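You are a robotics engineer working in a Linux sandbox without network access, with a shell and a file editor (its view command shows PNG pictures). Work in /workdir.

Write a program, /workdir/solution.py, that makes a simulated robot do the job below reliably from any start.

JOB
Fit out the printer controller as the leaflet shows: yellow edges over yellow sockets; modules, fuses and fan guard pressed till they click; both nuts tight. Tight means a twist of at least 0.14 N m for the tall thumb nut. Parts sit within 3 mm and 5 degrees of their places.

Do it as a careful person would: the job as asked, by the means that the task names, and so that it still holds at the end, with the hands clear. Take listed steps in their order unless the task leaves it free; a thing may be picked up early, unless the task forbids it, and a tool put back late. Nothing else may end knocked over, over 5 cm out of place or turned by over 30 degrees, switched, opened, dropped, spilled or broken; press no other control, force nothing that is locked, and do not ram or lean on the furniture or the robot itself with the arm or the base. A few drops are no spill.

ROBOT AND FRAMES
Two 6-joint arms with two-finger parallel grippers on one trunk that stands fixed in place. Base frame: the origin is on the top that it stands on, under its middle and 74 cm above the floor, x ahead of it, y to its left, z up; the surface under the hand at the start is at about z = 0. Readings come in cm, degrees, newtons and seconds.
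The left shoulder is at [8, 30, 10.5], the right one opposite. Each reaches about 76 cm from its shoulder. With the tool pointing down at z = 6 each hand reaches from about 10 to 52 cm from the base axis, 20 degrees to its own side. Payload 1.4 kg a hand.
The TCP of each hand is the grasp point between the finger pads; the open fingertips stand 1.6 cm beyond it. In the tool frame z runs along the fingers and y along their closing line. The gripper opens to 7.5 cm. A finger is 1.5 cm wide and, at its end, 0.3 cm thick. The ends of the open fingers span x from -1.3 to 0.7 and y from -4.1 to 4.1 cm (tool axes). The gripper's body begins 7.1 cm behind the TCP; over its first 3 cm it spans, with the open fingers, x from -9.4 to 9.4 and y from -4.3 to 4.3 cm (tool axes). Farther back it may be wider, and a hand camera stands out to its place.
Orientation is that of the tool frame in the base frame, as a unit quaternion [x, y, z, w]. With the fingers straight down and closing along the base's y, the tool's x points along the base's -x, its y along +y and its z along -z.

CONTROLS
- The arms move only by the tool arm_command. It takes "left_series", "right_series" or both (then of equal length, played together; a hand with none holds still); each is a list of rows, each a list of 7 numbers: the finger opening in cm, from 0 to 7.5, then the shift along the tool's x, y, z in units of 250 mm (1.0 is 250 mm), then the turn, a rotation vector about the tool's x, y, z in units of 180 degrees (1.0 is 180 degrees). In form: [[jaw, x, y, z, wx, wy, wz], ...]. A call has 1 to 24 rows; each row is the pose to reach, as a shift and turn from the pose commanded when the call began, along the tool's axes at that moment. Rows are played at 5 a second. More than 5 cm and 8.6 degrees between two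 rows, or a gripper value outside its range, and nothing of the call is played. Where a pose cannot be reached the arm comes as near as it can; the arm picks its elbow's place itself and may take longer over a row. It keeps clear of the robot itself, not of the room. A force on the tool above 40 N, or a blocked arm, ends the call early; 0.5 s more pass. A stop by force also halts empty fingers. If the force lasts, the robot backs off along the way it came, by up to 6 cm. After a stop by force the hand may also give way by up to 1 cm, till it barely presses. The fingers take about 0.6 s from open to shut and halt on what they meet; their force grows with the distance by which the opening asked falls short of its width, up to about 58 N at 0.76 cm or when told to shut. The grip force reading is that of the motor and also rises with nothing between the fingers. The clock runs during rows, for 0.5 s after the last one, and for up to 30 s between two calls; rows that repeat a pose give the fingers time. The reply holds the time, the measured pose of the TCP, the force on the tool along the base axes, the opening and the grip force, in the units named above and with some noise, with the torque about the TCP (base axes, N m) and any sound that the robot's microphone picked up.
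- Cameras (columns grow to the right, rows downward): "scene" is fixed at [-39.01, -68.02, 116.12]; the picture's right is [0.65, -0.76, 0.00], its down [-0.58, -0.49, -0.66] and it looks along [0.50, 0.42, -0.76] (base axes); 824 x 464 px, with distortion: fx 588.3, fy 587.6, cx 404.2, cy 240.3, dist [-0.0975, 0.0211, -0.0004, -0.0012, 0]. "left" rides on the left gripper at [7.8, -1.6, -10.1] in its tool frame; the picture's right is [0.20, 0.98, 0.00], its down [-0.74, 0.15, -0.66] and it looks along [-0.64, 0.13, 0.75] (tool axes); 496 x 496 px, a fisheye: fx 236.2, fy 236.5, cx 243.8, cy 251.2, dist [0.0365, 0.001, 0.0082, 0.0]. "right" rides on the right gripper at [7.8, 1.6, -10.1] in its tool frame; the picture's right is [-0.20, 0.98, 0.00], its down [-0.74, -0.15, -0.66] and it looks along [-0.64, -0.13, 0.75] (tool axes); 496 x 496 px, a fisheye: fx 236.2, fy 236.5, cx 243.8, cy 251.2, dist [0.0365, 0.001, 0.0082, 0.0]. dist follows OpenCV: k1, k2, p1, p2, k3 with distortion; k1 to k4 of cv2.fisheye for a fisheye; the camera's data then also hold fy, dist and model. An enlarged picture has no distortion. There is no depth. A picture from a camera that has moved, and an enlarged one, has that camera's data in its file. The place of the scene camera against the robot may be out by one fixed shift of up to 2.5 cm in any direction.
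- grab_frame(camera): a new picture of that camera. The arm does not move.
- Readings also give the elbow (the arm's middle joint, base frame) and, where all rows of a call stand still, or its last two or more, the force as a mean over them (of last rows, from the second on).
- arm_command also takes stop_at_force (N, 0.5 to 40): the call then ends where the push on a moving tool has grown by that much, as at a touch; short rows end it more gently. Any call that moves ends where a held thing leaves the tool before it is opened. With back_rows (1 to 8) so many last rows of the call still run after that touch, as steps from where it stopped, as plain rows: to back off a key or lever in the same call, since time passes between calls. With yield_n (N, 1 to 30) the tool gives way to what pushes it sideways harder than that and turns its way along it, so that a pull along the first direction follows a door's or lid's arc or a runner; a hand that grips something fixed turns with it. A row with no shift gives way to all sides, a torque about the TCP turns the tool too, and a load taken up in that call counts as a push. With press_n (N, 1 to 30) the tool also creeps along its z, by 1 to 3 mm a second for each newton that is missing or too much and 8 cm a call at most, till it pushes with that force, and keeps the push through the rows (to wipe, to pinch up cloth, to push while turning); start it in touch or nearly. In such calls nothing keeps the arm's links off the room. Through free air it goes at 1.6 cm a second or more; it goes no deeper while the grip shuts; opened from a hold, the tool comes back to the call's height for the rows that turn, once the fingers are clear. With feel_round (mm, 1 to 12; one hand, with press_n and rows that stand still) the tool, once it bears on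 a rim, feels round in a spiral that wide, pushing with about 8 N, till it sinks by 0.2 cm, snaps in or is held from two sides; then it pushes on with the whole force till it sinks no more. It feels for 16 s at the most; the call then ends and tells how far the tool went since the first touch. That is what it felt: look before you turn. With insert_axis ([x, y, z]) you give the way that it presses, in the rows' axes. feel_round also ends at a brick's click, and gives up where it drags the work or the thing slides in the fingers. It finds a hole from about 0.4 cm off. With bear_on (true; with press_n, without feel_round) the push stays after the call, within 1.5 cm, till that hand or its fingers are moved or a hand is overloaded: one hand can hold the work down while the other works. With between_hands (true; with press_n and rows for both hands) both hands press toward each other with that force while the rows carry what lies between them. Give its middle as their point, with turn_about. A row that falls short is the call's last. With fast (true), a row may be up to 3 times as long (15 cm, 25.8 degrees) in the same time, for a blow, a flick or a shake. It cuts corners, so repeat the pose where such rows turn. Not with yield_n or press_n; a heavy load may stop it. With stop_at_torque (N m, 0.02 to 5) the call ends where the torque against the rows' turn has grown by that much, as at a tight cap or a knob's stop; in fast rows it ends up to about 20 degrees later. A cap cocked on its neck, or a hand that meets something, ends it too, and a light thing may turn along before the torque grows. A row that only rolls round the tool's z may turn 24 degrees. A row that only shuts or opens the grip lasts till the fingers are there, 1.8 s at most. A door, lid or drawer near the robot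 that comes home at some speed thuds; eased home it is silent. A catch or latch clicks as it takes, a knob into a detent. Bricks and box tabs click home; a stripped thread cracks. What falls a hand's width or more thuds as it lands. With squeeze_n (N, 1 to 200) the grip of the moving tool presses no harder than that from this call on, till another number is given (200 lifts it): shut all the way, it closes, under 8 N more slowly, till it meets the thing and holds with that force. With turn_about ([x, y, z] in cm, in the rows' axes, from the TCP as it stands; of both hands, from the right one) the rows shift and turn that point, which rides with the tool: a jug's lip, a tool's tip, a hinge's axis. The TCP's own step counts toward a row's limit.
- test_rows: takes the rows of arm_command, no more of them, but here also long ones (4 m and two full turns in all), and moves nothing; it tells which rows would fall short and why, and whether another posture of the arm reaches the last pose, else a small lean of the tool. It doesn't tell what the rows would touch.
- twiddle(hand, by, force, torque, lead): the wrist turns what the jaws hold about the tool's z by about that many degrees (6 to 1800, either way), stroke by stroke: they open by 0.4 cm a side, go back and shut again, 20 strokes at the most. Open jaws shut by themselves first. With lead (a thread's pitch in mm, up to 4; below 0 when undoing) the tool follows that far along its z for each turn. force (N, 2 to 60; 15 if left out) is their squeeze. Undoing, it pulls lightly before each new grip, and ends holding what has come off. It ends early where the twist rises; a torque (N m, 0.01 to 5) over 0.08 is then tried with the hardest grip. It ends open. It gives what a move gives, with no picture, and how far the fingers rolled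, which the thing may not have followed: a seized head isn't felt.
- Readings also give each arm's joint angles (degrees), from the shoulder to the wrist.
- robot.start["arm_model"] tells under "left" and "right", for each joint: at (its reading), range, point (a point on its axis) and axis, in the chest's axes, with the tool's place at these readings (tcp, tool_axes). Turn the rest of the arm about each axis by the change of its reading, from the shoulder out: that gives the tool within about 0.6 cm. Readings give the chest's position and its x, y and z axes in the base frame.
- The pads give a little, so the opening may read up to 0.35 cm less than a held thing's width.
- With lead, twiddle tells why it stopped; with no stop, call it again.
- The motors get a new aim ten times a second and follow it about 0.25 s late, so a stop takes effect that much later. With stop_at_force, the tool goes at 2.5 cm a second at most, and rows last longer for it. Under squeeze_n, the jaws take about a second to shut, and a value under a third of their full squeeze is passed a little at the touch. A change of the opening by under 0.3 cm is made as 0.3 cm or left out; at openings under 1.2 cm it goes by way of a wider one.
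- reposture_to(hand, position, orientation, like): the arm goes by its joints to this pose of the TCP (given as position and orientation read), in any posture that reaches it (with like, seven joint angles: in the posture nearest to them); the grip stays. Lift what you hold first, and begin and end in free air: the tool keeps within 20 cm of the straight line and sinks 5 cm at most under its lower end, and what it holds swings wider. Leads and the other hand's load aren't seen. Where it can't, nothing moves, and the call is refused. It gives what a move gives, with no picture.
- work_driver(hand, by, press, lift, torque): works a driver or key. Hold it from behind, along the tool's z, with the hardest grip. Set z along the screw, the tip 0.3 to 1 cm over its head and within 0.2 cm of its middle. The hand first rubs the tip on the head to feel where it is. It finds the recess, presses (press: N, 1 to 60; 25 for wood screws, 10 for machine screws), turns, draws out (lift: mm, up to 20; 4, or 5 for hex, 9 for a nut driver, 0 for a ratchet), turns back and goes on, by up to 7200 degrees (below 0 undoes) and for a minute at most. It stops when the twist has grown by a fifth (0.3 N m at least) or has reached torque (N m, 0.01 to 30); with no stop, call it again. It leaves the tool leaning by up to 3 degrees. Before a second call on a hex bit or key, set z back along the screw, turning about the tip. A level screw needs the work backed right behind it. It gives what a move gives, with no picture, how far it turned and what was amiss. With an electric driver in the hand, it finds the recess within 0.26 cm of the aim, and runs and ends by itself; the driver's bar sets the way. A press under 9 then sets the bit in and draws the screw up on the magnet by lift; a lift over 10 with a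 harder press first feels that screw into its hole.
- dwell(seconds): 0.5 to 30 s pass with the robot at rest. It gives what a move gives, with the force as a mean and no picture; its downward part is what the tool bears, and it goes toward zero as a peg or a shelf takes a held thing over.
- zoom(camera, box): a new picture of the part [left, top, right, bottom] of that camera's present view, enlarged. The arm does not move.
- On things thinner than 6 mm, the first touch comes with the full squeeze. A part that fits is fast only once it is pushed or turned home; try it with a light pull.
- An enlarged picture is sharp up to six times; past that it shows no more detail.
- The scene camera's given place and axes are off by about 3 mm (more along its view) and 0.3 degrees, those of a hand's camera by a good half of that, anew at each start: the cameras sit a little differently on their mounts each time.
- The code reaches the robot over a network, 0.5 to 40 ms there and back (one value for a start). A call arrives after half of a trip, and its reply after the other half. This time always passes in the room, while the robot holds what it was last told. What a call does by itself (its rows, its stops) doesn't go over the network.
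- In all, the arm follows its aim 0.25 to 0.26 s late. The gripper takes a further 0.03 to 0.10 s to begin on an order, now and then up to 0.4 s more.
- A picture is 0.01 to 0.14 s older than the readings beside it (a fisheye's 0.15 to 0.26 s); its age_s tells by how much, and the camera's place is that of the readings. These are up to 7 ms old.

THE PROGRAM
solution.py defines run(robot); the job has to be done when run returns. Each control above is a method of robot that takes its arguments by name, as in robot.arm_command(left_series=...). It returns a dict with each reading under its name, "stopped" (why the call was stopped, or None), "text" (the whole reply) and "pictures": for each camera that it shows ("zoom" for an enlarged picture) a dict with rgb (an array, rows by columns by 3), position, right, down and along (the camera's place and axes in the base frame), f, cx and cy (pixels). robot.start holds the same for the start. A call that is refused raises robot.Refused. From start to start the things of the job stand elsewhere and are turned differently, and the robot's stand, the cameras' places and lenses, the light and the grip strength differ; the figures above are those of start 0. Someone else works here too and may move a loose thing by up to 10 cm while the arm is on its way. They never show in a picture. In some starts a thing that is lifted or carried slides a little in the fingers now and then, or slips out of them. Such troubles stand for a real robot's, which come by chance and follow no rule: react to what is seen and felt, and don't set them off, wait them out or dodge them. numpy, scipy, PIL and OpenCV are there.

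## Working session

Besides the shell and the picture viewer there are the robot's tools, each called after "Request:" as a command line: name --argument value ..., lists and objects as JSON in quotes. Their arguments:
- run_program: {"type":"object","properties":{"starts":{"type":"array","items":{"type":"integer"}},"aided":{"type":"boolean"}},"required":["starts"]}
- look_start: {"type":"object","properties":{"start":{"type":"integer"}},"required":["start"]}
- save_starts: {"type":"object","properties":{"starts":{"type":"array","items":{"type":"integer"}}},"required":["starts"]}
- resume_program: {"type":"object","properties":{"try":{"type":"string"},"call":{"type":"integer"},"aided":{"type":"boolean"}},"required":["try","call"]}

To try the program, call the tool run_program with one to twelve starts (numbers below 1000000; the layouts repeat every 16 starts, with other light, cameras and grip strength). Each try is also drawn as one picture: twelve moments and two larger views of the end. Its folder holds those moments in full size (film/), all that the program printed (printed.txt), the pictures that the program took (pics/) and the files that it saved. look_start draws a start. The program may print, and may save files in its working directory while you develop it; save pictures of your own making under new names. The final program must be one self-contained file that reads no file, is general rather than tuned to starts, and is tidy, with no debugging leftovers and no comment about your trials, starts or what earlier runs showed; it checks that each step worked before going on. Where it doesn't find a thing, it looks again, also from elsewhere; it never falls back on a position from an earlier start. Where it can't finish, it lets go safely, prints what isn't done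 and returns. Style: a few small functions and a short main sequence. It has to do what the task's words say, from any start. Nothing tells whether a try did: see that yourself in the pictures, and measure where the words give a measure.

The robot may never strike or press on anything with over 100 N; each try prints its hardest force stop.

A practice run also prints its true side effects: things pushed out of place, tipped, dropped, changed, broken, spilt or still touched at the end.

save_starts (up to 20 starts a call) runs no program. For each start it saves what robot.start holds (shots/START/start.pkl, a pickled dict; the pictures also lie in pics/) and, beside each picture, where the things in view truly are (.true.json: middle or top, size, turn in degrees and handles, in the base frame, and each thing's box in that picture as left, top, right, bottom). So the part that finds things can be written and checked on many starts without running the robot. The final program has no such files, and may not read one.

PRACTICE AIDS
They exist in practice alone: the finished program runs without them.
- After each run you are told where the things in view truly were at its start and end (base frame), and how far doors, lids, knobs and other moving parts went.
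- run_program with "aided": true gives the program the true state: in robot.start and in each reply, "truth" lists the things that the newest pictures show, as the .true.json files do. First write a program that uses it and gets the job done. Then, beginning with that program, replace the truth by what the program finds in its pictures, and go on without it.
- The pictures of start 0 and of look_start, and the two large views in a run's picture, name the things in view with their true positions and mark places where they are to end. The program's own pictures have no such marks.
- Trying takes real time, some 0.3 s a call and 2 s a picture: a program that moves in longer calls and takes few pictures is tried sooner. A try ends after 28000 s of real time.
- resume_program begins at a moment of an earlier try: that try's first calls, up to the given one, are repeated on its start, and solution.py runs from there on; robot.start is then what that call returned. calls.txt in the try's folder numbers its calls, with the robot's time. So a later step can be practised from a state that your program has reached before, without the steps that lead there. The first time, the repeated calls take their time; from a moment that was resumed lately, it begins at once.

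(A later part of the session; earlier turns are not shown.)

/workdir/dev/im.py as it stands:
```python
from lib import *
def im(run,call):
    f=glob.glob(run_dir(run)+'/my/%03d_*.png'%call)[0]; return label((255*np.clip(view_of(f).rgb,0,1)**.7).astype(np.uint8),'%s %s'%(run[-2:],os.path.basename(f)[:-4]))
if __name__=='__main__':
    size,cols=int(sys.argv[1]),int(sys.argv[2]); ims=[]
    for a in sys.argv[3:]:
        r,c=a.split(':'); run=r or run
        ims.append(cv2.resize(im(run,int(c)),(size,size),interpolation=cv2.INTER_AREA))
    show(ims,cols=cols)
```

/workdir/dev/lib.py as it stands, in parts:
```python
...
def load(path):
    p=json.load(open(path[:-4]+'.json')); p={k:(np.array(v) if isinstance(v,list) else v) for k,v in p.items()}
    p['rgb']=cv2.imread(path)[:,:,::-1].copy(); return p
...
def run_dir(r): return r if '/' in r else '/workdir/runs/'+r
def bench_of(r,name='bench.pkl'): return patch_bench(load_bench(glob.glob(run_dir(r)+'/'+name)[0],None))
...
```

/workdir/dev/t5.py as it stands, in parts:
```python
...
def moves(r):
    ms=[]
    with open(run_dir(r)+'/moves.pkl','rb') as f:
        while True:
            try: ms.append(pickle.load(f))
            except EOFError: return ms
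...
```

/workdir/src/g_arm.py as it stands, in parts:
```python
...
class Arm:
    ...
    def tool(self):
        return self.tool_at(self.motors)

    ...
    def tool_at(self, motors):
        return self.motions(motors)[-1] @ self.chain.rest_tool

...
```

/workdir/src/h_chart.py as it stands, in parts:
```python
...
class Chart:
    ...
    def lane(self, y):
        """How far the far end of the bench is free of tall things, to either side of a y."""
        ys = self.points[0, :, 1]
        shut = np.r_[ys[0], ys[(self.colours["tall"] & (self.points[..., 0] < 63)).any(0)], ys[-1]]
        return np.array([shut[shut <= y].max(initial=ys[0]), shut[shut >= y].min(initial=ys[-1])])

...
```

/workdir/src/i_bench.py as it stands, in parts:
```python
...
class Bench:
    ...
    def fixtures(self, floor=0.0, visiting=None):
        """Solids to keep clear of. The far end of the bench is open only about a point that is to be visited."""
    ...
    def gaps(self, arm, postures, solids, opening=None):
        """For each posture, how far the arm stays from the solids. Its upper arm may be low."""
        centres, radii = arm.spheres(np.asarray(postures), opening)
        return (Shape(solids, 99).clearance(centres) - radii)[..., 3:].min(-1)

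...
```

```bash
cd /workdir; cat src/f_chain.py src/g_arm.py
```

```text
# ---------------------------------------------------------------- the chain of an arm's joints

JOINTS = [0, 1, 3, 4, 5, 6]


class Chain:
    """Kinematics of one arm: an upright axis, three parallel ones and a wrist of two that cross."""

    def __init__(self, model, chest):
        self.rest, self.limits = np.array(model["at"])[JOINTS], np.array(model["range"])[JOINTS]
        self.points, self.axes = np.array(model["point"])[JOINTS] + chest, unit(np.array(model["axis"])[JOINTS])
        self.rest_tool = frame_along(model["tool_axes"][2], model["tool_axes"][0], np.add(model["tcp"], chest))
        self.wrist = self.points[5] + self.axes[5] * ((self.points[4] - self.points[5]) @ self.axes[5])

    def motions(self, joints):
        """How each link has moved from the rest posture."""
        changes = np.moveaxis(joints - self.rest, -1, 0)
        return list(itertools.accumulate(map(turn, self.axes, changes, self.points), np.matmul))

    def tool(self, joints):
        return self.motions(joints)[-1] @ self.rest_tool

    def solve(self, tool):
        """The joint angles for a pose of the tool, whatever their limits; NaN where it is too far away."""
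        (base, shoulder, elbow, pitch), (upright, level) = self.points[:4], self.axes[:2]
        motion, pointing = tool @ inverse(self.rest_tool), self.axes[5]
        first = swing(upright, self.wrist - base, moved(motion, self.wrist) - base)
        motion = turn(upright, -first, base) @ motion
        aim = motion[..., :3, :3] @ pointing
        lean = swing(level, pointing, aim)
        fifth = swing(self.axes[4], pointing, (turn(level, -lean) @ motion)[..., :3, :3] @ pointing)
        reach = moved(motion, self.wrist) - moved(turn(level, lean), self.wrist - pitch) - shoulder
        upper, lower = elbow - shoulder, pitch - elbow
        cosine = (length(reach) ** 2 - upper @ upper - lower @ lower) / (2 * length(upper) * length(lower))
        third = np.degrees(np.arccos(np.where(abs(cosine) < 1, cosine, np.nan))) - swing(level, upper, lower)
        second = swing(level, upper + moved(turn(level, third), lower), reach)
        rolled = (turn(self.axes[4], -fifth) @ turn(level, -lean) @ motion)[..., :3, :3] @ level
        changes = np.stack([first, second, third, lean - second - third, fifth, swing(pointing, level, rolled)], -1)
        return (self.rest + changes + 180) % 360 - 180

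    def roll(self, joints):
        """The last joint's angle, counted about the tool's z."""
        return joints[..., 5] * np.sign(self.axes[5] @ self.rest_tool[:3, 2])

    def slack(self, joints):
        """Degrees left to the nearest joint limit."""
        return np.nan_to_num(np.minimum(joints - self.limits[:, 0], self.limits[:, 1] - joints).min(-1), nan=-180)
# ---------------------------------------------------------------- an arm with its hand and camera

TIP, DOWN = 1.6, turn(Y, 180)
EMPTY, THIN, WIDEST = 0.12, 0.6, 7.5  # openings of the fingers
ROW_UNITS = np.repeat([25, np.pi], 3)
LAG = np.array([0.15, 0.22, 0.12, 0.42, 0.4, 0.48])  # degrees that friction keeps each joint behind its command
FINGER = [(-5.6, -7.0, 0.62, 0.39, 2.59), (-0.97, -2.8, 0.57, 0.07, 0.74), (TIP, -0.58, 0.58, 0.0, 0.3)]  # z, x range, y range


class Setback(Exception):
    """Something went otherwise than planned, and the step has to be taken up again."""


class DeadEnd(Exception):
    """The job can't be taken any further."""


class Stopped(Setback):
    """A move was ended early by what the hand met."""


class NoWay(Setback):
    """A move can't be made, and so it wasn't begun."""


@functools.cache
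def fingers(gap, spacing=0.5):
    solids = []
    for side in (1, -1):
        rings = [box((x0 + x1) / 2, side * (gap + y0 + y1) / 2, x1 - x0, y1 - y0, z, z, "dark")[0] for z, x0, x1, y0, y1 in FINGER]
        solids += [(low, high, "dark") for low, high in itertools.pairwise(rings)]
    return Shape(solids, spacing)


@functools.cache
def finger_points(gap):
    """Points along the fingers' edges, as spheres of no radius."""
    shape = fingers(gap, 0.7)
    points = np.unique(np.concatenate([shape.corners, shape.points]).round(2), axis=0)
    return np.pad(points[(points[:, 2] > -2.5) | (np.arange(len(points)) % 3 == 0) | (points[:, 0] < -6.9)], ((0, 0), (0, 1)))


def palm(camera):
    """Lines with a radius that enclose the hand behind its fingers, in the tool's frame."""
    lines = [((-4.4, 0, -16), (-4.4, 0, -10), 4), ((-7.3, -3, -7.8), (-7.3, 3, -7.8), 2.4), ((-1.5, -3, -7.8), (-1.5, 3, -7.8), 2.4),
             ((1, 0, -12), camera - 2 * Z, 1.6), (camera, camera + (1, 0, -2), 2.3)]
    return [(np.array(start), np.array(end), radius) for start, end, radius in lines]


def beads(start, end, radius):
    """Spheres along a line, as rows of centre and radius."""
    return np.linspace((*start, radius), (*end, radius), int(length(end - start) / radius) + 2)


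def camera_of(picture):
    return frame_along(picture["along"], picture["right"], picture["position"])


def gain_of(picture):
    """The factors that give the mat its usual colour."""
    rgb = picture["rgb"].reshape(-1, 3) / 255
    mat = rgb[(rgb[:, 2] > 1.3 * rgb[:, 0]) & (rgb[:, 2] > 0.1)]
    return MAT / np.median(mat, 0) if len(mat) > 500 else np.ones(3)


class Arm:
    """Its joints are off their readings by offsets, and its base by a shift; every pose here is meant to be a true one."""

    def __init__(self, robot, side):
        self.robot, self.side, self.other = robot, side, None
        self.chain = Chain(robot.start["arm_model"][side], np.round(robot.start["chest position"], 1))
        picture = robot.start["pictures"][side]
        self.gain, self.offsets, self.shift = gain_of(picture), np.zeros(6), np.zeros(3)
        self.mount = self.stated_mount = inverse(self.chain.rest_tool) @ camera_of(picture)
        self.lens = View(picture, self.gain, np.eye(4))
        self.read(robot.start)
        self.opening, self.load, self.held, self.goes = WIDEST, None, None, 0
        self.lead, self.clicked = np.zeros(6), False
        self.limbs, self.sightings = self.measure_limbs(), []
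        self.palm_spheres = np.concatenate([beads(*line) for line in palm(self.mount[:3, 3])])
        self.palm_solids = [bar(*line) for line in palm(self.mount[:3, 3])]

    def measure_limbs(self):
        """Lines with a radius that enclose the links behind the hand: (link, start, end, radius) in the rest posture."""
        base, shoulder, elbow, pitch, yaw, _ = self.chain.points
        return [(0, base * (1, 1, 0), shoulder, 4.5), (1, shoulder, elbow, 4.5), (2, elbow + 3 * Z, pitch, 5.5), (3, pitch, yaw, 4),
                (4, yaw, self.chain.wrist, 4)]

    def hand_spheres(self, opening):
        return np.concatenate([self.palm_spheres, finger_points(round(opening, 1))])

    def hand_solids(self, opening):
        return self.palm_solids + fingers(round(opening, 1)).solids

    def read(self, reply):
        axes = Rotation.from_quat(reply[f"{self.side}_orientation"]).as_matrix()
        self.reading, self.gap = pose(reply[f"{self.side}_position"], axes), reply[f"{self.side}_finger_gap"]
        self.motors = self.motors_for(self.reading, np.array(reply[f"{self.side}_joint angles"])[JOINTS])
        self.force = np.array(reply[f"{self.side}_contact_force"])

    def motors_for(self, reading, roughly):
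        motors = self.chain.solve(reading)
        return motors if abs(motors - roughly).max() < 2 else roughly

    @property
    def tool(self):
        return self.tool_at(self.motors)

    def motions(self, motors):
        return [pose(self.shift) @ motion for motion in self.chain.motions(motors + self.offsets)]

    def tool_at(self, motors):
        return self.motions(motors)[-1] @ self.chain.rest_tool

    def solve(self, tool):
        return self.chain.solve(pose(-self.shift) @ tool) - self.offsets

    def slack(self, tool):
        """Degrees that the joints have to spare at a pose, a nearly straight elbow counting as a limit."""
        motors = self.solve(tool)
        return np.minimum(self.chain.slack(motors), np.nan_to_num(motors[..., 2], nan=-180) - 12)

    def spheres(self, motors, opening=None):
        """Centres and radii that cover the moving links, the hand and its load (or the bare hand, at an opening)."""
        motions = self.motions(motors)
        groups = [(motions[link], beads(*line)) for link, *line in self.limbs[1:]]
        groups.append((motions[-1] @ self.chain.rest_tool, self.hand_spheres(opening or self.width)))
        if self.load and not opening:
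            points = self.load.shape.points[:: len(self.load.shape.points) // 60]
            groups.append((groups[-1][0] @ self.held, np.pad(points, ((0, 0), (0, 1)))))
        return (np.concatenate([moved(frame, spheres[:, :3]) for frame, spheres in groups], -2),
                np.concatenate([spheres[:, 3] for _, spheres in groups]))

    @property
    def width(self):
        return self.gap if self.load else self.opening

    def link_solids(self, motors):
        motions = self.motions(motors)
        return [bar(*moved(motions[link], [start, end]), radius) for link, start, end, radius in self.limbs]

    def bare_solids(self):
        return self.link_solids(self.motors) + placed(self.tool, self.hand_solids(self.width))

    def solids(self):
        return self.bare_solids() + (placed(self.part, [self.load.shape.bounds]) if self.load else [])

    @property
    def part(self):
        """The pose of the load."""
        return self.tool @ self.held

    def call(self, control, **arguments):
        try:
            reply = getattr(self.robot, control)(**arguments)
        except self.robot.Refused as refusal:
            raise NoWay(str(refusal)) from None
        self.read(reply)
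        self.other.read(reply)
        for sound in re.findall("snap|click|pop", reply["text"].partition("heard:")[2]):
            self.clicked = sound != "pop"
        return reply

    def command(self, rows, **options):
        """Plays some rows; gives the reason if they were stopped."""
        reply = self.call("arm_command", **{f"{self.side}_series": [[self.opening, *row] for row in rows]}, **options)
        if self.load and self.gap < EMPTY:
            raise Setback("a part has slipped out")
        return reply["stopped"]

    def play(self, postures, **options):
        """Takes the motors through some postures. At the end each is led on by as much as friction holds it back,
        and the arm comes to rest."""
        reached = self.motors
        for posture in postures:
            reached = posture - np.clip(posture - reached, -LAG, LAG)
        aim = postures[-1] + LAG * np.clip((postures[-1] - reached) / 0.15, -1, 1)
        readings, base = self.chain.tool(np.array([*postures] + [aim] * 5)), self.chain.tool(self.motors + self.lead)
        for chunk in np.array_split(readings, (len(readings) + 23) // 24):
            stopped = self.command((to_twist(inverse(base) @ chunk) / ROW_UNITS).tolist(), **options)
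            base, self.lead = chunk[-1], np.clip(aim - self.motors, -LAG - 0.05, LAG + 0.05) * (not stopped)
            if stopped:
                raise Stopped(stopped)

    def steps(self, corners, step=4.3):
        """Postures along straight joint moves, as far apart as two rows may be."""
        fine = np.concatenate([np.linspace(start, end, 60) for start, end in itertools.pairwise(corners)])
        distances, angles = apart(self.chain.tool(fine[:-1]), self.chain.tool(fine[1:]))
        progress = np.r_[0, np.cumsum(np.maximum(distances / step, angles / 7.2))]
        marks = np.linspace(0, progress[-1], int(progress[-1]) + 2)[1:]
        return np.column_stack([np.interp(marks, progress, joint) for joint in fine.T])

    def line(self, start, end):
        """Postures for a straight move of the tool, or None if it can't be made."""
        tools = np.array([between(start, end, share) for share in np.linspace(0, 1, 6)[1:]])
        return list(self.solve(tools)) if self.chain.slack(self.solve(tools)).min() > 0.5 else None

    def slide(self, tool, step=2.5, **options):
        line = self.line(self.tool, tool)
        if line is None:
            raise NoWay("the arm can't make a move")
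        self.play(self.steps([self.motors, *line], step), **options)

    def settle(self, tool, within=0.1, tries=3, point=TIP * Z):
        """Slides to a pose, and again while friction leaves a point of the tool short of it. Where the hand comes down
        on something, it stays there and eases off."""
        free = self.force
        for _ in range(tries):
            self.slide(tool, 1.0)
            if (free - self.force) @ tool[:3, 2] > 9:
                return self.press(tool[:3, 2], 1, 4)
            if length(moved(self.tool, point) - moved(tool, point)) < within:
                return

    def back_off(self, distance):
        """Draws the hand back along its fingers, or as much of the way as it can."""
        for share in (1, 0.7, 0.4):
            with contextlib.suppress(NoWay):
                return self.slide(self.tool @ pose(-share * distance * Z))

    def grip(self, opening):
        """Opens or shuts the fingers, and waits till they have come to rest."""
        self.opening = float(np.clip(opening, 0, WIDEST))
        for _ in range(4):
            before = self.gap
            self.command([[0] * 6] * 2)
            if min(abs(self.gap - before), abs(self.gap - self.opening)) < 0.08:
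                return

    def press(self, way, force, rows=6, **options):
        """Presses in a direction of the base frame."""
        self.command([[0] * 6] * rows, press_n=force, insert_axis=(way @ self.tool[:3, :3]).tolist(), **options)

    def view(self, picture):
        """The picture with the camera's true pose, and both arms as blockers."""
        self.motors = self.motors_for(camera_of(picture) @ inverse(self.stated_mount), self.motors)
        own = fingers(round(self.gap, 1)).solids + [box(-4, 0, 10, 11, -20, -5.4, "dark")]
        arms = Shape(self.other.bare_solids() + self.link_solids(self.motors)[:2], 99)
        return View(picture, self.gain, self.tool @ self.mount, [(Shape(own, 99), self.tool), (arms, np.eye(4))])

    def wide_view(self):
        return self.view(self.robot.grab_frame(camera=self.side)["pictures"][self.side])

    def close_view(self, point, radius):
        local, size = moved(inverse(self.tool @ self.mount), point), len(self.lens.rgb)
        half = np.clip(self.lens.focal * np.arctan(radius / length(local)), size / 12, size / 2.5)
        middle = np.clip(self.lens.project(local), half, size - half)
        box_ = [int(edge) for edge in (*(middle - half), *(middle + half))]
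        return self.view(self.robot.zoom(camera=self.side, box=box_)["pictures"]["zoom"])

    def find_fingers(self):
        """Corrects the camera's mount by where the fingers show."""
        view = self.close_view(moved(self.tool, -Z), 6)
        view.blockers = []
        seen = fit(view, fingers(round(self.gap, 2), 0.1), self.tool, 0.3, (0.15, 0.01))
        if seen.share > 0.15 and apart(seen.frame, self.tool)[0] < 0.5:
            self.mount = inverse(seen.frame) @ view.camera
```

```bash
cd /workdir; grep -E "^ *(6[3-9]|7[0-2]) " runs/028_start90/log.txt | cut -c1-300 | head -50
```

```text
  63  147.2          identify  left red fuse [59.75 27.    0.6 ]
  64  147.2            ~ search feed driver <[59.44 28.46 2.34 z(-0.42 -0.83 -0.37) x(0.89 -0.46 0.03)] share 0.16 n 809>
  64  147.2            ~ search red fuse <[61.14 27.92 -0.22 z(-0.46 -0.89 0.05) x(-0.01 0.06 1.00)] share 0.54 n 259>
  64  147.2          = identify (red fuse, [60.81 27.93 0.10 z(-0.46 -0.89 0.05) x(-0.01 0.06 1.00)])
  64  147.2        = inspect [60.81 27.93 0.10 z(-0.46 -0.89 0.05) x(-0.01 0.06 1.00)]
  64  147.2      = find (left, [60.81 27.93 0.10 z(-0.46 -0.89 0.05) x(-0.01 0.06 1.00)])
  65  153.8      . arm l 18  jaw 3.68 gap 3.71 grip 0 p [51.46 25.96 11.21] F [-4  0 -1]  cpu 2.1 
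  66  157.9      . arm l 18  jaw 3.68 gap 3.71 grip 0 p [61.39 29.77  5.19] F [-4 -2  0]   
  66  157.9      take_hold left red fuse [60.81 27.93 0.10 z(-0.46 -0.89 0.05) x(-0.01 0.06 1.00)] [1.58 3.18]   True
  66  157.9        close_in left red fuse [60.81 27.93 0.10 z(-0.46 -0.89 0.05) x(-0.01 0.06 1.00)]  
  67  157.9          ~ track red fuse <[62.42 28.16 2.56 z(-0.46 -0.89 0.07) x(-0.08 0.11 0.99)] share 0.64 n 297>
  67  157.9          SETBACK the arm can't make a move
  68  159.1        . arm l 2  jaw 3.68 gap 3.71 grip 0 p [61.56 29.8   5.14] F [-5 -1 -2]   
  69  160.1        . arm l 6  jaw 3.68 gap 3.71 grip 0 p [62.35 30.68  3.85] F [2 0 0]   stopped in row 3 (left hand): the force on the tool passed its limit at 40 N (the readings are from after the stop); the commanded pose is now the measured one
  69  160.1        SETBACK stopped in row 3 (left hand): the force on the tool passed its limit at 40 N (the readings are from after the stop); the commanded pose is now the measured one
  69  160.1      SETBACK stopped in row 3 (left hand): the force on the tool passed its limit at 40 N (the readings are from after the stop); the commanded pose is now the measured one
  69  160.1    SETBACK stopped in row 3 (left hand): the force on the tool passed its limit at 40 N (the readings are from after the stop); the commanded pose is now the measured one
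  69  160.1  take_stock 
  69  160.1  fetch  red fuse (-1.00, -5.60, 1.53) 
  69  160.1    pick_up  red fuse 
  69  160.1      find  red fuse
  69  160.1        inspect  left red fuse [60.38 27.1   0.35]
  70  163.3          . arm l 12  jaw 3.68 gap 3.71 grip 0 p [46.06 34.59 15.91] F [2 2 0]   
  71  163.3          identify  left red fuse [60.38 27.1   0.35]
  72  163.3            ~ search feed driver <[60.54 27.08 0.65 z(-0.83 0.15 -0.53) x(-0.50 0.21 0.84)] share 0.01 n 637>
  72  163.3            ~ search red fuse <[60.13 27.82 -0.46 z(0.25 0.97 -0.03) x(0.82 -0.20 0.53)] share 0.03 n 277>
  72  163.3          = identify (None, None)
  72  163.3        strays  red fuse
```

```bash
cd /workdir; cat dev/lib.py | head -70; grep -n "moves" dev/*.py | head
```

```text
import glob,os,sys,pickle,time,json
for _f in sorted(glob.glob('/workdir/src/*.py')): exec(compile(open(_f).read(),_f,'exec'))
np.set_printoptions(precision=3,suppress=True,linewidth=200)
def shot(s): return pickle.load(open(f'/workdir/shots/{s}/start.pkl','rb'))
def truth(s):
    out=[]
    for c in ('scene','left','right'):
        for t in json.load(open(f'/workdir/shots/{s}/pics/000_{c}.true.json'))['things']:
            if not any(t['name']==o['name'] and t['centre']==o['centre'] for o in out): out.append(t)
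    return out
def load(path):
    p=json.load(open(path[:-4]+'.json')); p={k:(np.array(v) if isinstance(v,list) else v) for k,v in p.items()}
    p['rgb']=cv2.imread(path)[:,:,::-1].copy(); return p
def show(ims,name='m',cols=None):
    cols=cols or len(ims); H=max(i.shape[0] for i in ims); W=max(i.shape[1] for i in ims)
    ims=[np.pad(i,((0,H-i.shape[0]+2),(0,W-i.shape[1]+2),(0,0))) for i in ims]; ims+=[ims[0]*0]*(-len(ims)%cols)
    cv2.imwrite(f'/workdir/pics/{name}.png',np.vstack([np.hstack(ims[i:i+cols]) for i in range(0,len(ims),cols)])[:,:,::-1])
def plot(x,ys,title='',size=(300,220),line=False):
    im=np.full((size[1],size[0],3),255,np.uint8); x=np.asarray(x,float); ys=np.atleast_2d(np.asarray(ys,float))
    x0,x1,y0,y1=x.min(),x.max(),np.nanmin(ys),np.nanmax(ys); f=lambda a,b:(int(10+(a-x0)/(x1-x0+1e-9)*(size[0]-20)),int(size[1]-10-(b-y0)/(y1-y0+1e-9)*(size[1]-35)))
    cv2.line(im,f(x0,0),f(x1,0),(180,)*3); cv2.line(im,f(0,y0),f(0,y1),(180,)*3)
    for y,c in zip(ys,[(200,0,0),(0,0,200),(0,150,0),(0,0,0),(200,120,0),(160,0,160)]):
        for i,(a,b) in enumerate(zip(x,y)):
            if np.isfinite(b):
                cv2.circle(im,f(a,b),2,c,-1)
                if line and i: cv2.line(im,f(x[i-1],y[i-1]),f(a,b),c)
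    cv2.putText(im,'%s x %.2f..%.2f y %.2f..%.2f'%(title,x0,x1,y0,y1),(2,12),0,.38,(0,0,0)); return im
def view_of(p,gain=1.,blockers=()):
    if isinstance(p,str): p=load(p)
    return View(p,gain,frame_along(p['along'],p['right'],p['position']),blockers)
def draw(v,items,size=None,crop=None):
    im=(255*np.clip(v.rgb,0,1)**.7).astype(np.uint8)
    for (sh,T),c in zip(items,[(255,0,255),(0,255,255),(255,255,0),(0,255,0)]*9):
        for u in np.round(v.pixels(moved(T,Outline(v,sh,T,3000).points))).astype(int): im[u[1],u[0]]=c; im[u[1]+1,u[0]]=(255,255,255)
    if crop:
        sh,T=items[0]; C=moved(T,sh.centre); r=int(min(400,crop*sh.radius*v.focal/length(C-v.eye))); c=np.clip(v.pixels(C),0,495).astype(int)+r
        im=np.pad(im,((r,r),(r,r),(0,0)))[c[1]-r:c[1]+r,c[0]-r:c[0]+r]
    return cv2.resize(im,(size,size),interpolation=cv2.INTER_AREA) if size else im
def label(im,t): im=im.copy(); cv2.putText(im,t,(2,11),0,.38,(0,0,0),3); cv2.putText(im,t,(2,11),0,.38,(255,255,255)); return im
exec(compile(open('/workdir/dev/hook.py').read().split("_init=View.__init__")[0],'hook','exec'))
exec(compile('class Pk'+open('/workdir/dev/hook.py').read().split("class Pk")[1],'hook','exec'))
np.set_printoptions(precision=2,suppress=True,linewidth=200)
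def run_dir(r): return r if '/' in r else '/workdir/runs/'+r
def bench_of(r,name='bench.pkl'): return patch_bench(load_bench(glob.glob(run_dir(r)+'/'+name)[0],None))
def cases(r):
    out=[]
    with open(run_dir(r)+'/cases.pkl','rb') as f:
        while True:
            try: out.append(pickle.load(f))
            except EOFError: return out
def case_view(c): return View(load(c['file']),c['gain'],c['camera'],[(Shape(s,99),T) for s,T in c['blockers']])
def case_shape(c):
    n=c['shape']
    return Shape(n,.15) if not isinstance(n,str) else BOARD if n=='board' else LEAFLET if n=='leaflet' else next(k.shape for k in KINDS if k.name==n)
def chart_image(ch): return (255*np.clip(ch.rgb*np.where(ch.ignored[...,None],.45,1),0,1)**.7).astype(np.uint8)[::-1,::-1].copy()
def chart_px(ch,p): c=(np.asarray(p)[:2]-ch.points[0,0,:2])/CHART_CELL; return int(ch.quality.shape[1]-1-c[1]),int(ch.quality.shape[0]-1-c[0])

def plan_bench(s):
    b=load_bench('/workdir/dev/benches/%d.pkl'%s,None); patch_bench(b); b.notes=[]
    for a in b.arms: a.palm_spheres=np.concatenate([beads(*l) for l in palm(a.mount[:3,3])]); a.palm_solids=[bar(*l) for l in palm(a.mount[:3,3])]
    return b
dev/n1.py:3:ms=[]; f=open('/workdir/runs/020_start3/moves.pkl','rb')
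dev/q7.py:4:    f=open(run+'/moves.pkl','rb')
dev/q9.py:4:    f=open(run_dir(run)+'/moves.pkl','rb')
dev/r_full.py:14:    with open('moves.pkl','ab') as f: pickle.dump(dict(side=s.side,m0=m0,l0=l0,path=np.array(postures),m1=s.motors.copy(),call=Dev.calls,force=s.force),f)
dev/r_pick.py:24:    with open('moves.pkl','ab') as f: pickle.dump(dict(side=s.side,m0=m0,l0=l0,path=np.array(postures),m1=s.motors.copy(),call=Dev.calls,force=s.force),f)
dev/t2.py:5:with open(run_dir(r)+'/moves.pkl','rb') as f:
dev/t5.py:2:def moves(r):
dev/t5.py:4:    with open(run_dir(r)+'/moves.pkl','rb') as f:
dev/t5.py:9:    r='026_start61'; b=bench_of(r,'bench8_565.pkl'); ms=moves(r); L,R=b.arms
dev/t6.py:2:r='026_start58'; b=bench_of(r,'bench8_642.pkl'); ms=moves(r); L,R=b.arms; L.load=None
```

```bash
cd /workdir/dev; cat > q11.py <<'EOF'
from lib import *
r=sys.argv[1]; a,b=int(sys.argv[2]),int(sys.argv[3])
f=open(run_dir(r)+'/moves.pkl','rb'); ms=[]
while True:
    try: ms.append(pickle.load(f))
    except EOFError: break
for m in ms:
    if a<=m['call']<=b: print(m['call'],m['side'],'m0',m['m0'],'\n   path',m['path'][0],m['path'][-1],len(m['path']),'\n   m1',m['m1'])
EOF
python q11.py 028_start90 65 70; sed -n 1,40p r_pick.py; ls ../runs/028_start90 | head -30; python - <<'EOF'
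from lib import *
b=bench_of('028_start90','bench8_*.pkl'); print(b.arms[0].chain.limits, b.arms[0].offsets)
EOF
```

```text
66 left m0 [ 29.34   1.   111.    31.89 121.84 -64.74] 
   path [ 27.5    2.82 108.53  33.58 119.25 -58.87] [-13.26  69.73  25.78  82.5   56.02  85.9 ] 31 
   m1 [-13.32  68.04  28.14  75.68  55.7   86.16]
70 left m0 [-14.04  71.21  25.11  74.01  55.56  85.94] 
   path [-14.73  57.99  43.49  69.31  55.5   85.11] [-26.26  -0.48 123.54  18.89  50.86 112.6 ] 7 
   m1 [-26.22  -0.71 123.14  19.14  51.21 112.53]
TRACED+='find strays inspect identify pick_up close_in take_hold look_in_hand hand_over lay_down fetch chart_anew Bench.park Fitting.carry_out Fitting.post_watcher Fitting.press_home Fitting.screw_down Fitting.tighten take_stock clear_hands'.split()
_sight=Fitting.sight
def _logged(s):
    v=_sight(s); m=to_twist(inverse(s.goal)@s.part); log('miss',m[:3],np.round(np.degrees(m[3:]),1),'views',len(v),'held',fmt(s.arm.held)); return v
Fitting.sight=_logged
_step=do_step
def do_step(bench,kind,place):
    n=STEPS.index((kind,place)); save_bench(bench,'bench%d_%d.pkl'%(n,Dev.calls)); log('STEP',n); _step(bench,kind,place); log('DONE',n)
_run=run
PLAN={10:[8,7],15:[10,8],0:[8,7],8:[10,8],4:[7],14:[7,8]}
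def body(robot):
    bench=Bench(robot); first_look(bench,robot.start['pictures']); persist(bench,lambda:get_bearings(bench),3)
    for n in PLAN[int(os.getcwd().split('start')[-1])%16]:
        kind,place=STEPS[n]
        if kind is NUT:
            log('STEP',n); bench.note(np.array({15:(13.9,-25.2,.6),8:(10.5,4.5,.6)}[int(os.getcwd().split('start')[-1])%16]),NUT)
            options={arm:useful_grasps(bench,arm,kind,place) for arm in bench.arms}
            arm=persist(bench,lambda:pick_up(bench,kind,options),8); log('DONE',n); lay_down(bench,arm,options)
        else: do_step(bench,kind,place)
def run(robot): Dev.limit=260; dev_run(robot,body)
_play=Arm.play
def _logged_play(s,postures,**k):
    m0,l0=s.motors.copy(),s.lead.copy(); _play(s,postures,**k)
    with open('moves.pkl','ab') as f: pickle.dump(dict(side=s.side,m0=m0,l0=l0,path=np.array(postures),m1=s.motors.copy(),call=Dev.calls,force=s.force),f)
Arm.play=_logged_play
bench7_209.pkl
bench8_58.pkl
calls.txt
cases.pkl
film
film.png
log.txt
moves.pkl
my
pics
printed.txt
solution.py
[[-148.  173.]
 [ -88.  118.]
 [   2.  175.]
 [ -88.   88.]
 [   2.  178.]
 [-118.  118.]] [-0.23 -0.13 -0.08  4.16  1.01  0.5 ]
```

```bash
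cd /workdir/dev; python im.py 330 3 028_start90:63 :67 :71; cat ../src/i_bench.py; cat ../runs/028_start90/printed.txt | head
```

```text
# ---------------------------------------------------------------- the bench, and getting about over it

CRUISE = 7.5  # the height that clears all parts


class Bench:
    """Both arms and all that is known about the room."""

    def __init__(self, robot):
        self.arms = [Arm(robot, side) for side in ("left", "right")]
        self.arms[0].other, self.arms[1].other = self.arms[::-1]
        self.chart, self.random = Chart(), np.random.default_rng(0)
        self.board, self.leaflet, self.fitted, self.notes = None, None, [], []
        self.looks, self.misses = [], []  # points with the ray that they were looked at by; poses of picks that failed

    def note(self, point, kind):
        """Remembers what lies at a point: a kind of part, or None."""
        self.forget(point)
        self.notes.append((point, kind))

    def forget(self, point):
        self.notes = [note for note in self.notes if length(note[0][:2] - point[:2]) > 2.2]

    def nearest(self, point):
        return min(self.arms, key=lambda arm: length(arm.chain.points[0] - point))

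    def fixtures(self, floor=0.0, visiting=None):
        """Solids to keep clear of. The far end of the bench is open only about a point that is to be visited."""
        solids = [box(0, 0, 400, 400, -10, floor, "wood"), rod(0, 0, 11, 0, 8, "dark"), box(-7, 0, 20, 9, 0, 90, "dark"),
                  box(90, 0, 40, 400, 0, 90, "grey")]
        lane = (0, 0) if visiting is None or visiting[0] < FAR - 14 else self.chart.lane(visiting[1])
        solids += [box(FAR + 20, y, 40, 200, 0, 22, "grey") for y in np.add(lane, (-100, 100))]
        if self.lid_top():
            solids += placed(self.board, [box(0, 0, 6, 21, 0, self.lid_top() - 1.5, "light"), box(0, 0, 6, 6, 0, self.lid_top(), "teal")])
        if self.leaflet is None:
            return solids + [box(FAR + 15, 0, 40, 400, 0, 12, "grey")]
        return solids + placed(self.leaflet, [(*[np.array([(0, y, 0), (19.5, y, 0), (13.5, y, 26.7)])[::-1] for y in (-21.2, 21.2)], "light")])

    def gaps(self, arm, postures, solids, opening=None):
        """For each posture, how far the arm stays from the solids. Its upper arm may be low."""
        centres, radii = arm.spheres(np.asarray(postures), opening)
        return (Shape(solids, 99).clearance(centres) - radii)[..., 3:].min(-1)

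    def own_room(self, arm, postures):
        """How far the hand stays from its own base and upper arm."""
        centres, radii = arm.spheres(np.asarray(postures))
        own = np.concatenate([centres[..., :5, :], np.broadcast_to(arm.limbs[0][1], centres[..., :1, :].shape)], -2)
        return (length(centres[..., 19:, None, :] - own[..., None, :, :]) - radii[19:, None]).min((-1, -2)) - 6

    def folded(self, arm, postures):
        return self.own_room(arm, postures) < 0

    def route(self, arm, start, goal, visiting=None):
        """Corners of a clear way between two postures, or None."""
        solids = self.fixtures(CRUISE - 1.5, visiting) + arm.other.solids()

        def margins(postures):
            return np.min([self.gaps(arm, postures, solids), arm.chain.slack(postures), self.own_room(arm, postures)], 1)

        def clear(corners):
            return (margins(np.concatenate([np.linspace(a, b, int(abs(a - b).max() / 4) + 2) for a, b in itertools.pairwise(corners)])) > least).all()

        least = np.minimum((1.5, 0, 0), margins(np.array([start, goal])) - 0.3)
        ways = [[start, goal]]
        for wander in np.linspace(0.1, 1.5, 120):
            lift = wander * (self.random.normal(size=6) * (12, 10, 10, 18, 18, 8) - (0, 25, 0, 15, 0, 0))
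            shares = np.sort(self.random.uniform(-0.2, 1.2, self.random.integers(1, 3))).clip(0, 1)
            ways.append([start, *(start + share * (goal - start) + lift for share in shares), goal])
        return next(filter(clear, ways), None)

    def raised(self, arm, tools, opening=None):
        """Poses lifted till the fingers and their load clear all parts; far ones are also drawn in, to stay in reach."""
        centres, radii = arm.spheres(arm.motors, opening)
        lowest = moved(tools, moved(inverse(arm.tool), centres[radii == 0]))[..., 2].min(-1)
        lift, outward = np.maximum(self.cruise(tools[..., :3, 3]) - lowest, 0), (tools[..., :3, 3] - arm.chain.points[0]) * (1, 1, 0)
        return pose(lift[..., None] * (Z - unit(outward) * np.clip(length(outward) / 12 - 2.8, 0, 0.8)[..., None])) @ tools

    def cruise(self, points):
        near_lid = self.lid_top() > 0 and length(points[..., :2] - self.board[:2, 3]) < 16
        return np.where(near_lid, self.lid_top() + 1.5, CRUISE)

    def lid_top(self):
        return LID_REST + 6.4 if any(kind is LID for kind, _ in self.fitted) else 0

    def travel(self, arm, tool):
        """Goes to a pose: straight up from among the parts, over them by a clear way, and straight down."""
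        start, end = self.raised(arm, arm.tool), self.raised(arm, tool)
        first, last = arm.line(arm.tool, start) or [arm.motors], arm.line(end, tool)
        way = last and self.route(arm, first[-1], arm.solve(end), max(start[:3, 3], end[:3, 3], key=lambda point: point[0]))
        if not way:
            raise NoWay("no clear way")
        arm.play(arm.steps([arm.motors, *first, *way, *last]))

    def park(self, arm):
        """Draws an arm back to its own side, out of the other's way."""
        x, y, _ = arm.chain.points[0]
        tool = pose((x + 21, 1.33 * y, 22)) @ turn(Z, 25 * np.sign(y)) @ turn(Y, 140)
        if apart(arm.tool, tool)[0] > 3:
            self.travel(arm, tool)

    def make_room(self, arm, tool):
        """Parks the other arm if it is near the way to a pose."""
        postures = np.linspace(arm.motors, arm.solve(self.raised(arm, tool)), 8)
        if not self.gaps(arm, postures, arm.other.solids()).min() > 7:
            self.park(arm.other)

    def viewpoints(self, arm, points, distances, slant=0.45, count=4000):
        """Reachable poses of the tool that each have one of the points in clear view."""
        points = np.reshape(points, (-1, 3))[self.random.integers(len(np.reshape(points, (-1, 3))), size=count)]
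        backs = unit(self.random.normal(size=(count, 3)) * (slant, slant, 0) + Z)
        eyes = points + backs * self.random.uniform(*distances, (count, 1))
        tools = frame_along(-backs, self.random.normal(size=(count, 3)), eyes) @ turn(X, -26) @ inverse(arm.mount)
        tools = tools[arm.slack(tools) > 5]
        postures = arm.solve(tools)
        solids = self.fixtures(CRUISE) + arm.other.solids()
        return tools[:600][(self.gaps(arm, postures[:600], solids) > 1.5) & ~self.folded(arm, postures[:600])]

    def effort(self, arm, tools):
        """About how many seconds it takes to get to poses."""
        return length((arm.solve(tools) - arm.motors) * (1.2, 1, 1, 1, 1, 1)) / 40

    def go_to_best(self, arm, tools, costs):
        for tool in tools[np.argsort(costs)[:4]]:
            with contextlib.suppress(NoWay):
                return self.travel(arm, tool)
        raise NoWay("nowhere to look from")
CRASH RuntimeError: call budget
028_start90 t 506 real 768 calls 261
```

View /workdir/pics/m.png

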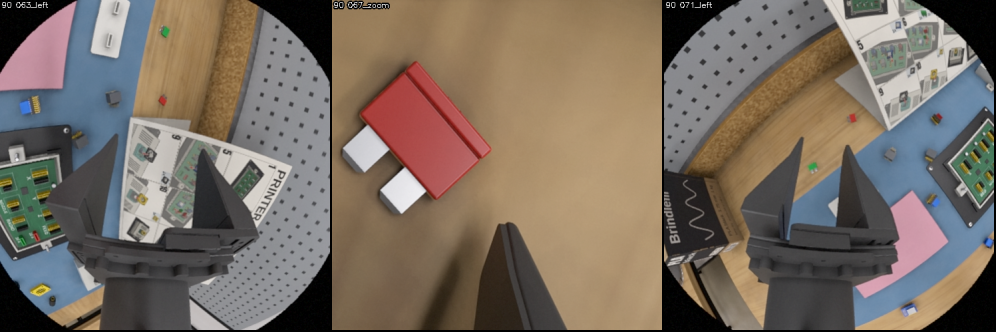

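```bash
cd /workdir/dev; python - <<'EOF'
from lib import *
b=bench_of('028_start90','bench8_*.pkl'); L=b.arms[0]
for m in ([-13.26,69.73,25.78,82.5,56.02,85.9],[-13.32,68.04,28.14,75.68,55.7,86.16],[-14.04,71.21,25.11,74.01,55.56,85.94]):
    m=np.array(m); T=L.chain.tool(m); print(T[:3,3],T[:3,2],T[:3,0],'true',L.tool_at(m)[:3,3], 'gaps',b.gaps(L,m,b.fixtures(-5,np.array([60,28,0])),3.7), 'cam',(L.tool_at(m)@L.mount)[:3,3])
print(b.leaflet, b.chart.lane(28))
EOF
python - <<'EOF'
import json
for t in json.load(open('/workdir/shots/10/pics/000_scene.true.json'))['things']:
    if t['centre'][0]>50: print(t)
EOF
cat ../src/l_grasps.py
```

```text
[59.65 29.36  4.53] [ 0.16 -0.54 -0.83] [ 0.1  -0.83  0.55] true [59.97 29.3   4.07] gaps -10.80963403587981 cam [61.46 28.72 16.6 ]
[61.39 29.76  5.18] [ 0.24 -0.52 -0.82] [ 0.05 -0.84  0.55] true [61.74 29.72  4.59] gaps -11.924006724699083 cam [61.94 28.9  17.19]
[62.35 30.67  3.85] [ 0.27 -0.51 -0.81] [ 0.04 -0.84  0.54] true [62.72 30.62  3.22] gaps -12.649927330134545 cam [62.57 29.74 15.83]
[[ 1.   -0.01  0.   51.46]
 [ 0.01  1.    0.    2.07]
 [ 0.    0.    1.    0.  ]
 [ 0.    0.    0.    1.  ]] [28. 28.]
{'name': 'red fuse', 'centre': [59.8, 26.7, 0.2], 'size': [1.9, 0.5, 1.9], 'yaw': -27.0, 'tilt': 87, 'foot_top_z': [-0.1, 0.5]}
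{'name': 'green fuse', 'centre': [56.3, 39.9, 0.2], 'size': [1.9, 0.5, 1.9], 'yaw': 76.0, 'tilt': 87, 'foot_top_z': [-0.1, 0.5]}
# ---------------------------------------------------------------- ways to hold a part
# A grasp is the tool's pose in the part's frame.

PITCHES, SPARE, EDGE = (0, 12, -12, 24, -24, 36, -36), 0.7, 0.58  # degrees; cm beside a part; half a fingertip's width
REACH_SLACK, STEEPEST = 4, 44  # degrees: left to each joint; of a hand's lean over the bench
PASSING, SHIFTING = 4, 30  # the costs of a pass from hand to hand, and of laying a part down to pick it anew


@dataclass
class Grasps:
    frames: np.ndarray
    widths: np.ndarray
    costs: np.ndarray

    def __getitem__(self, among):
        return Grasps(self.frames[among], self.widths[among], self.costs[among])

    def __add__(self, other):
        return Grasps(*(np.concatenate(pair) for pair in zip(vars(self).values(), vars(other).values())))

    def plus(self, costs):
        """Those that further costs leave possible, the cheapest first."""
        costs = self.costs + costs
        return Grasps(self.frames, self.widths, costs)[np.argsort(costs)[: np.isfinite(costs).sum()]]


def gathered(entries):
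    return Grasps(*map(np.array, zip(*entries)))


@functools.cache
def top_grasps(kind):
    height, *widths = kind.top
    return gathered((pose((*kind.shape.centre[:2], height + rise + EDGE * abs(np.sin(np.radians(pitch))))) @ turn(Z, yaw) @ DOWN
                     @ turn(Y, pitch) @ pose(-TIP * Z), widths[1 - round(yaw / 90) % 2], (pitch / 17) ** 2 + 8 * rise)
                    for yaw in range(0, 360, 30 if kind is NUT else 90) for pitch in PITCHES for rise in kind.rises)


@functools.cache
def side_grasps(kind):
    """The fingers reach in from a side of the part, or from under it; or they only take it by its ends, to shift it."""
    edge, *widths = kind.side
    entries = []
    for quarter, pitch, flip in itertools.product(range(4), PITCHES, (0, 180)):
        level = turn(Z, 90 * quarter) @ frame_along(-Y, Z)
        depth, width = widths[1 - quarter % 2], widths[quarter % 2]
        tool = turn(Z, flip) @ pose((0, 0, min(depth / 2, 0.6) - TIP))
        entries.append((pose((*kind.shape.centre[:2], edge - EDGE)) @ level @ turn(Y, pitch) @ tool, width, (pitch / 25) ** 2))
        if not flip:
            entries.append((pose((*kind.shape.centre[:2], edge)) @ turn(Z, 90 * quarter) @ turn(Y, pitch) @ pose(-TIP * Z), depth, 2 + (pitch / 17) ** 2))
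        if depth < 1 or kind.shape.radius < 1.8:
            entries.append((pose(kind.shape.centre) @ level @ turn(Z, 90) @ turn(Y, pitch) @ tool, kind.shape.sizes[2], 3 + (pitch / 25) ** 2))
    return gathered(entries)


def shifting_grasps(bench, kind, frame, count=1500):
    """Nips from all sides, which only serve to get a part out of a corner."""
    corners, centre, random = moved(frame, kind.shape.corners), middle(kind, frame), bench.random.uniform
    headings, leans, off_middle = turn(Z, random(0, 360, count)) @ DOWN, random(-60, 60, count).clip(-43, 43), random(-1, 1, count)
    along = 0.7 * np.sin(np.radians(leans)) + 0.4 * off_middle * np.maximum(np.ptp(corners @ headings[:, :3, 0].T, axis=0) - 0.8, 0)
    heights = max(centre[2] - 0.4, corners[:, 2].min()) + EDGE * abs(np.sin(np.radians(leans)))
    tips = centre * (1, 1, 0) + np.outer(heights, Z) + along[:, None] * headings[:, :3, 0]
    closing = abs(headings[:, :3, 1] @ frame[:3, :3])
    if kind is NUT:
        closing[:, :2] = length(closing[:, :2])[:, None]
    askew = np.degrees(np.arccos(closing.max(1).clip(0, 1)))
    return Grasps(inverse(frame) @ pose(tips) @ headings @ turn(Y, leans) @ pose(-TIP * Z),
                  kind.shape.sizes[closing.argmax(1)] + askew / 100, SHIFTING + 6 + (askew / 12) ** 2 + 2 * off_middle ** 2)


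def barred(possible):
    return np.where(possible, 0, np.inf)


def strain(bench, arm, tools, opening=None):
    """The cost of poses that take the joints near their limits, there or on the way down to them."""
    slack = np.min([arm.slack(poses) for poses in (tools, tools @ pose(-3 * Z), bench.raised(arm, tools @ pose(-3 * Z), opening))], 0)
    return barred(slack > REACH_SLACK) + 8 / np.maximum(slack, 1)


def fitting_costs(bench, arm, kind, place, grasps):
    """For each grasp: the cost of fitting the part with it, and the pose that the part then gets."""
    goals = bench.board @ pose(place) @ kind.symmetries
    tools = goals[:, None] @ grasps.frames
    lean = angle_between(grasps.frames[:, :3, 2], -Z)
    costs = strain(bench, arm, tools, 3) + barred((lean < kind.most_lean) & (arm.slack(pose((kind.entry + 2) * Z) @ tools) > REACH_SLACK))
    if kind is NUT:  # the farther the wrist can roll from there, the better
        free = np.cumprod([np.roll(arm.slack(tools) > REACH_SLACK, k, 0) for k in range(13)], 0).sum(0)
        costs += barred(free > 3) + (13 - free) / 1.5 + abs(arm.chain.roll(arm.solve(tools)) + 90) / 30
    costs, shape = np.where(np.isnan(costs), np.inf, costs), board_shape(bench)
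    best = costs.argmin(0)
    costs = costs.min(0)
    for k in np.flatnonzero(np.isfinite(costs)):
        spheres = np.concatenate([arm.hand_spheres(grasps.widths[k] + spare) for spare in (-0.1, 0.5)])
        room = shape.clearance(moved(inverse(bench.board) @ tools[best[k], k], spheres[:, :3])) - spheres[:, 3]
        costs[k] += barred(room.min() > -0.05 and room[spheres[:, 3] > 0].min() > 1)
    return costs, goals[best]


def fitting_grasps(bench, arm, kind, place):
    grasps = top_grasps(kind)
    return grasps.plus(fitting_costs(bench, arm, kind, place, grasps)[0])


def hidden_share(obstacles, eye, kind, frame):
    """How much of a part is hidden from an eye."""
    points = moved(frame, kind.shape.points[:: len(kind.shape.points) // 40])
    return np.mean(obstacles.cast(eye, points - eye)[0] < 1)


def passing_costs(giver, kind, grasp, width, takes):
    """The cost of taking the part with each of some grasps while the giver has it in a grasp of its own. The hands also
    have to pass each other as one comes and the other goes, and fingers on the same faces must not overlap."""
    hand = Shape(placed(grasp, giver.hand_solids(width) + fingers(round(width + 1, 1)).solids), 99)
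    costs = []
    for frame, wide in zip(takes.frames, takes.widths):
        spheres = np.concatenate([giver.other.hand_spheres(wide + spare) for spare in (0, 2 * SPARE)])
        shifts = np.outer((0, -2.5, -5, 0, 0), frame[:3, 2]) + np.outer((0, 0, 0, 2.5, 5), grasp[:3, 2])
        rooms = (hand.clearance(moved(pose(shifts) @ frame, spheres[:, :3])) - spheres[:, 3]).min(1)
        room = (rooms - (0, 0.15, 0.5, 0, 0)).min()
        hidden = hidden_share(hand, moved(frame, giver.other.mount[:3, 3] - 2 * Z), kind, np.eye(4))
        overlap = max(0.5 - rooms[0], 0) * (grasp[:3, 1] @ frame[:3, 1]) ** 2
        costs.append(barred(room > 0.05) + 0.3 / (0.1 + max(room, 0)) + 6 * hidden ** 2 + 20 * overlap)
    return np.array(costs)


def useful_grasps(bench, arm, kind, place):
    """All grasps, each with the cost of what has to follow it: fitting, passing on, or laying down elsewhere."""
    grasps = top_grasps(kind) + side_grasps(kind) if kind.side else top_grasps(kind)
    takes = fitting_grasps(bench, arm.other, kind, place)[:10]
    costs = np.minimum(fitting_costs(bench, arm, kind, place, grasps)[0], SHIFTING)
    for k in np.flatnonzero(angle_between(grasps.frames[:, :3, 2], -Z) > 60):
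        passing = takes.costs + passing_costs(arm, kind, grasps.frames[k], grasps.widths[k], takes)
        costs[k] = min(costs[k], PASSING + passing.min(initial=np.inf))
    return grasps.plus(costs)


def picking_poses(kind, frame, grasps, most_lean=180):
    """Poses of the tool for a part that lies in some pose: the fingers are level and stay above the ground.
    Also how far that leaves them from where the grasps would have them (cm, degrees)."""
    tools = frame[..., None, :, :] @ grasps.frames
    tips, closing = moved(tools, TIP * Z), tools[..., :3, 1]
    across = unit(closing * (1, 1, 0) + 1e-9 * X)
    ahead = np.cross(across, Z)
    lean = np.arctan2((tools[..., :3, 2] * ahead).sum(-1), -tools[..., 2, 2]).clip(*np.radians((-most_lean, most_lean)))[..., None]
    along = np.sin(lean) * ahead - np.cos(lean) * Z
    level = frame_along(along, np.cross(across, along), tips - TIP * along)
    heights = moved(frame, kind.shape.corners)[..., 2]
    ground = heights.min(-1) + np.clip(0.5 * np.ptp(heights, axis=-1) - 0.4, -0.1, 0.3)
    sunk = np.maximum(ground[..., None] - moved(level, fingers(3.0).corners)[..., 2].min(-1), 0)
    return pose(sunk[..., None] * Z) @ level, sunk, angle_between(closing, across)


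def picking_costs(bench, arm, kind, frame, grasps):
    """The cost of each grasp for a part that lies in some pose (or in each of several), by the arm's reach and by
    what has failed there."""
    tools, sunk, skew = picking_poses(kind, frame, grasps)
    steep = angle_between(tools[..., :3, 2], -Z)
    failures = sum((distances < 2.5) & (angles < 25) for distances, angles in (apart(tools, miss) for miss in bench.misses))
    return (strain(bench, arm, tools, 3) + barred((steep < STEEPEST) & (skew < (46 if kind is NUT else 36)) & (sunk < 0.9))
            + (skew / 20) ** 2 * (kind is not NUT) + 4 * sunk ** 2 + (steep / 25) ** 2 + 7 * failures)


def picking_pose(bench, kind, frame, grasp, most_lean=180):
    """The tool's pose for one grasp, raised if the fingers would meet higher ground beside the part; also by how much."""
    tool = picking_poses(kind, frame, grasp, most_lean)[0][0]
    points = moved(tool, np.concatenate([finger_points(round(grasp.widths[0] + spare, 1))[:, :3] for spare in (0, 2 * SPARE)]))
    levels = bench.chart.at(bench.chart.colours["level"], points)
    rise = (levels + 0.15 - points[:, 2])[levels > moved(frame, kind.shape.corners)[:, 2].min() + 0.25].max(initial=0)
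    return pose(rise * Z) @ tool, rise


def reaching_costs(bench, arm, tools, opening):
    """The cost of poses, and of those above them, by how near they take the arm to the fixtures and to the robot itself."""
    postures = arm.solve(np.stack([tools, bench.raised(arm, tools @ pose(-3 * Z), opening)]))
    fixed = bench.fixtures(-9, tools[0, :3, 3]) + arm.other.link_solids(arm.other.motors)[:1]
    gaps, room = bench.gaps(arm, postures, fixed, opening).min(0), bench.own_room(arm, postures).min(0)
    return barred((gaps > 0.6) & (room > -0.4)) + 3 * np.maximum(3 - gaps, 0) + 2 * np.maximum(4 - room, 0)


def crowding_cost(bench, arm, kind, frame, grasp, heights):
    """The cost of a grasp by what stands in the way of the hand and of its camera, and by how little it gets of the part."""
    tool, rise = picking_pose(bench, kind, frame, grasp)
    centres, radii = arm.spheres(arm.solve(pose(-rise * Z) @ tool), min(grasp.widths[0] + 2 * SPARE, WIDEST))
    centres, radii = centres[7:], radii[7:]
    lows = centres[:, 2] + rise - radii
    sight = np.linspace(middle(kind, frame) - 0.6 * Z, moved(tool, arm.mount[:3, 3] - 2 * Z), 30)[3:]
    clash, hidden = (np.maximum(bench.chart.at(heights, points) - levels, 0).max() for points, levels in ((centres, lows), (sight, sight[:, 2])))
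    points = moved(inverse(tool) @ frame, kind.shape.points)
    bite = np.minimum(TIP - points[:, 2], EDGE - abs(points[:, 0])).max()
    return barred(lows[radii > 0].min() > 0.8) + 4 * clash + 12 * hidden + 5 * rise + 250 * max(0.33 - bite, 0)


def picking_grasps(bench, arm, kind, frame, grasps):
    """The best of the grasps that can pick a part where it lies, the very best first."""
    grasps = grasps.plus(picking_costs(bench, arm, kind, frame, grasps))
    if not len(grasps.costs):
        return grasps
    grasps = grasps.plus(reaching_costs(bench, arm, picking_poses(kind, frame, grasps)[0], min(grasps.widths.max() + 2 * SPARE, WIDEST)))[:500]
    heights, costs = bench.chart.heights(middle(kind, frame), kind.shape.radius + 0.8), np.full(len(grasps.costs), np.inf)
    for k, cost in enumerate(grasps.costs):
        if cost < (grasps.costs + costs).min():
            costs[k] = crowding_cost(bench, arm, kind, frame, grasps[[k]], heights)
    return grasps.plus(costs)
```

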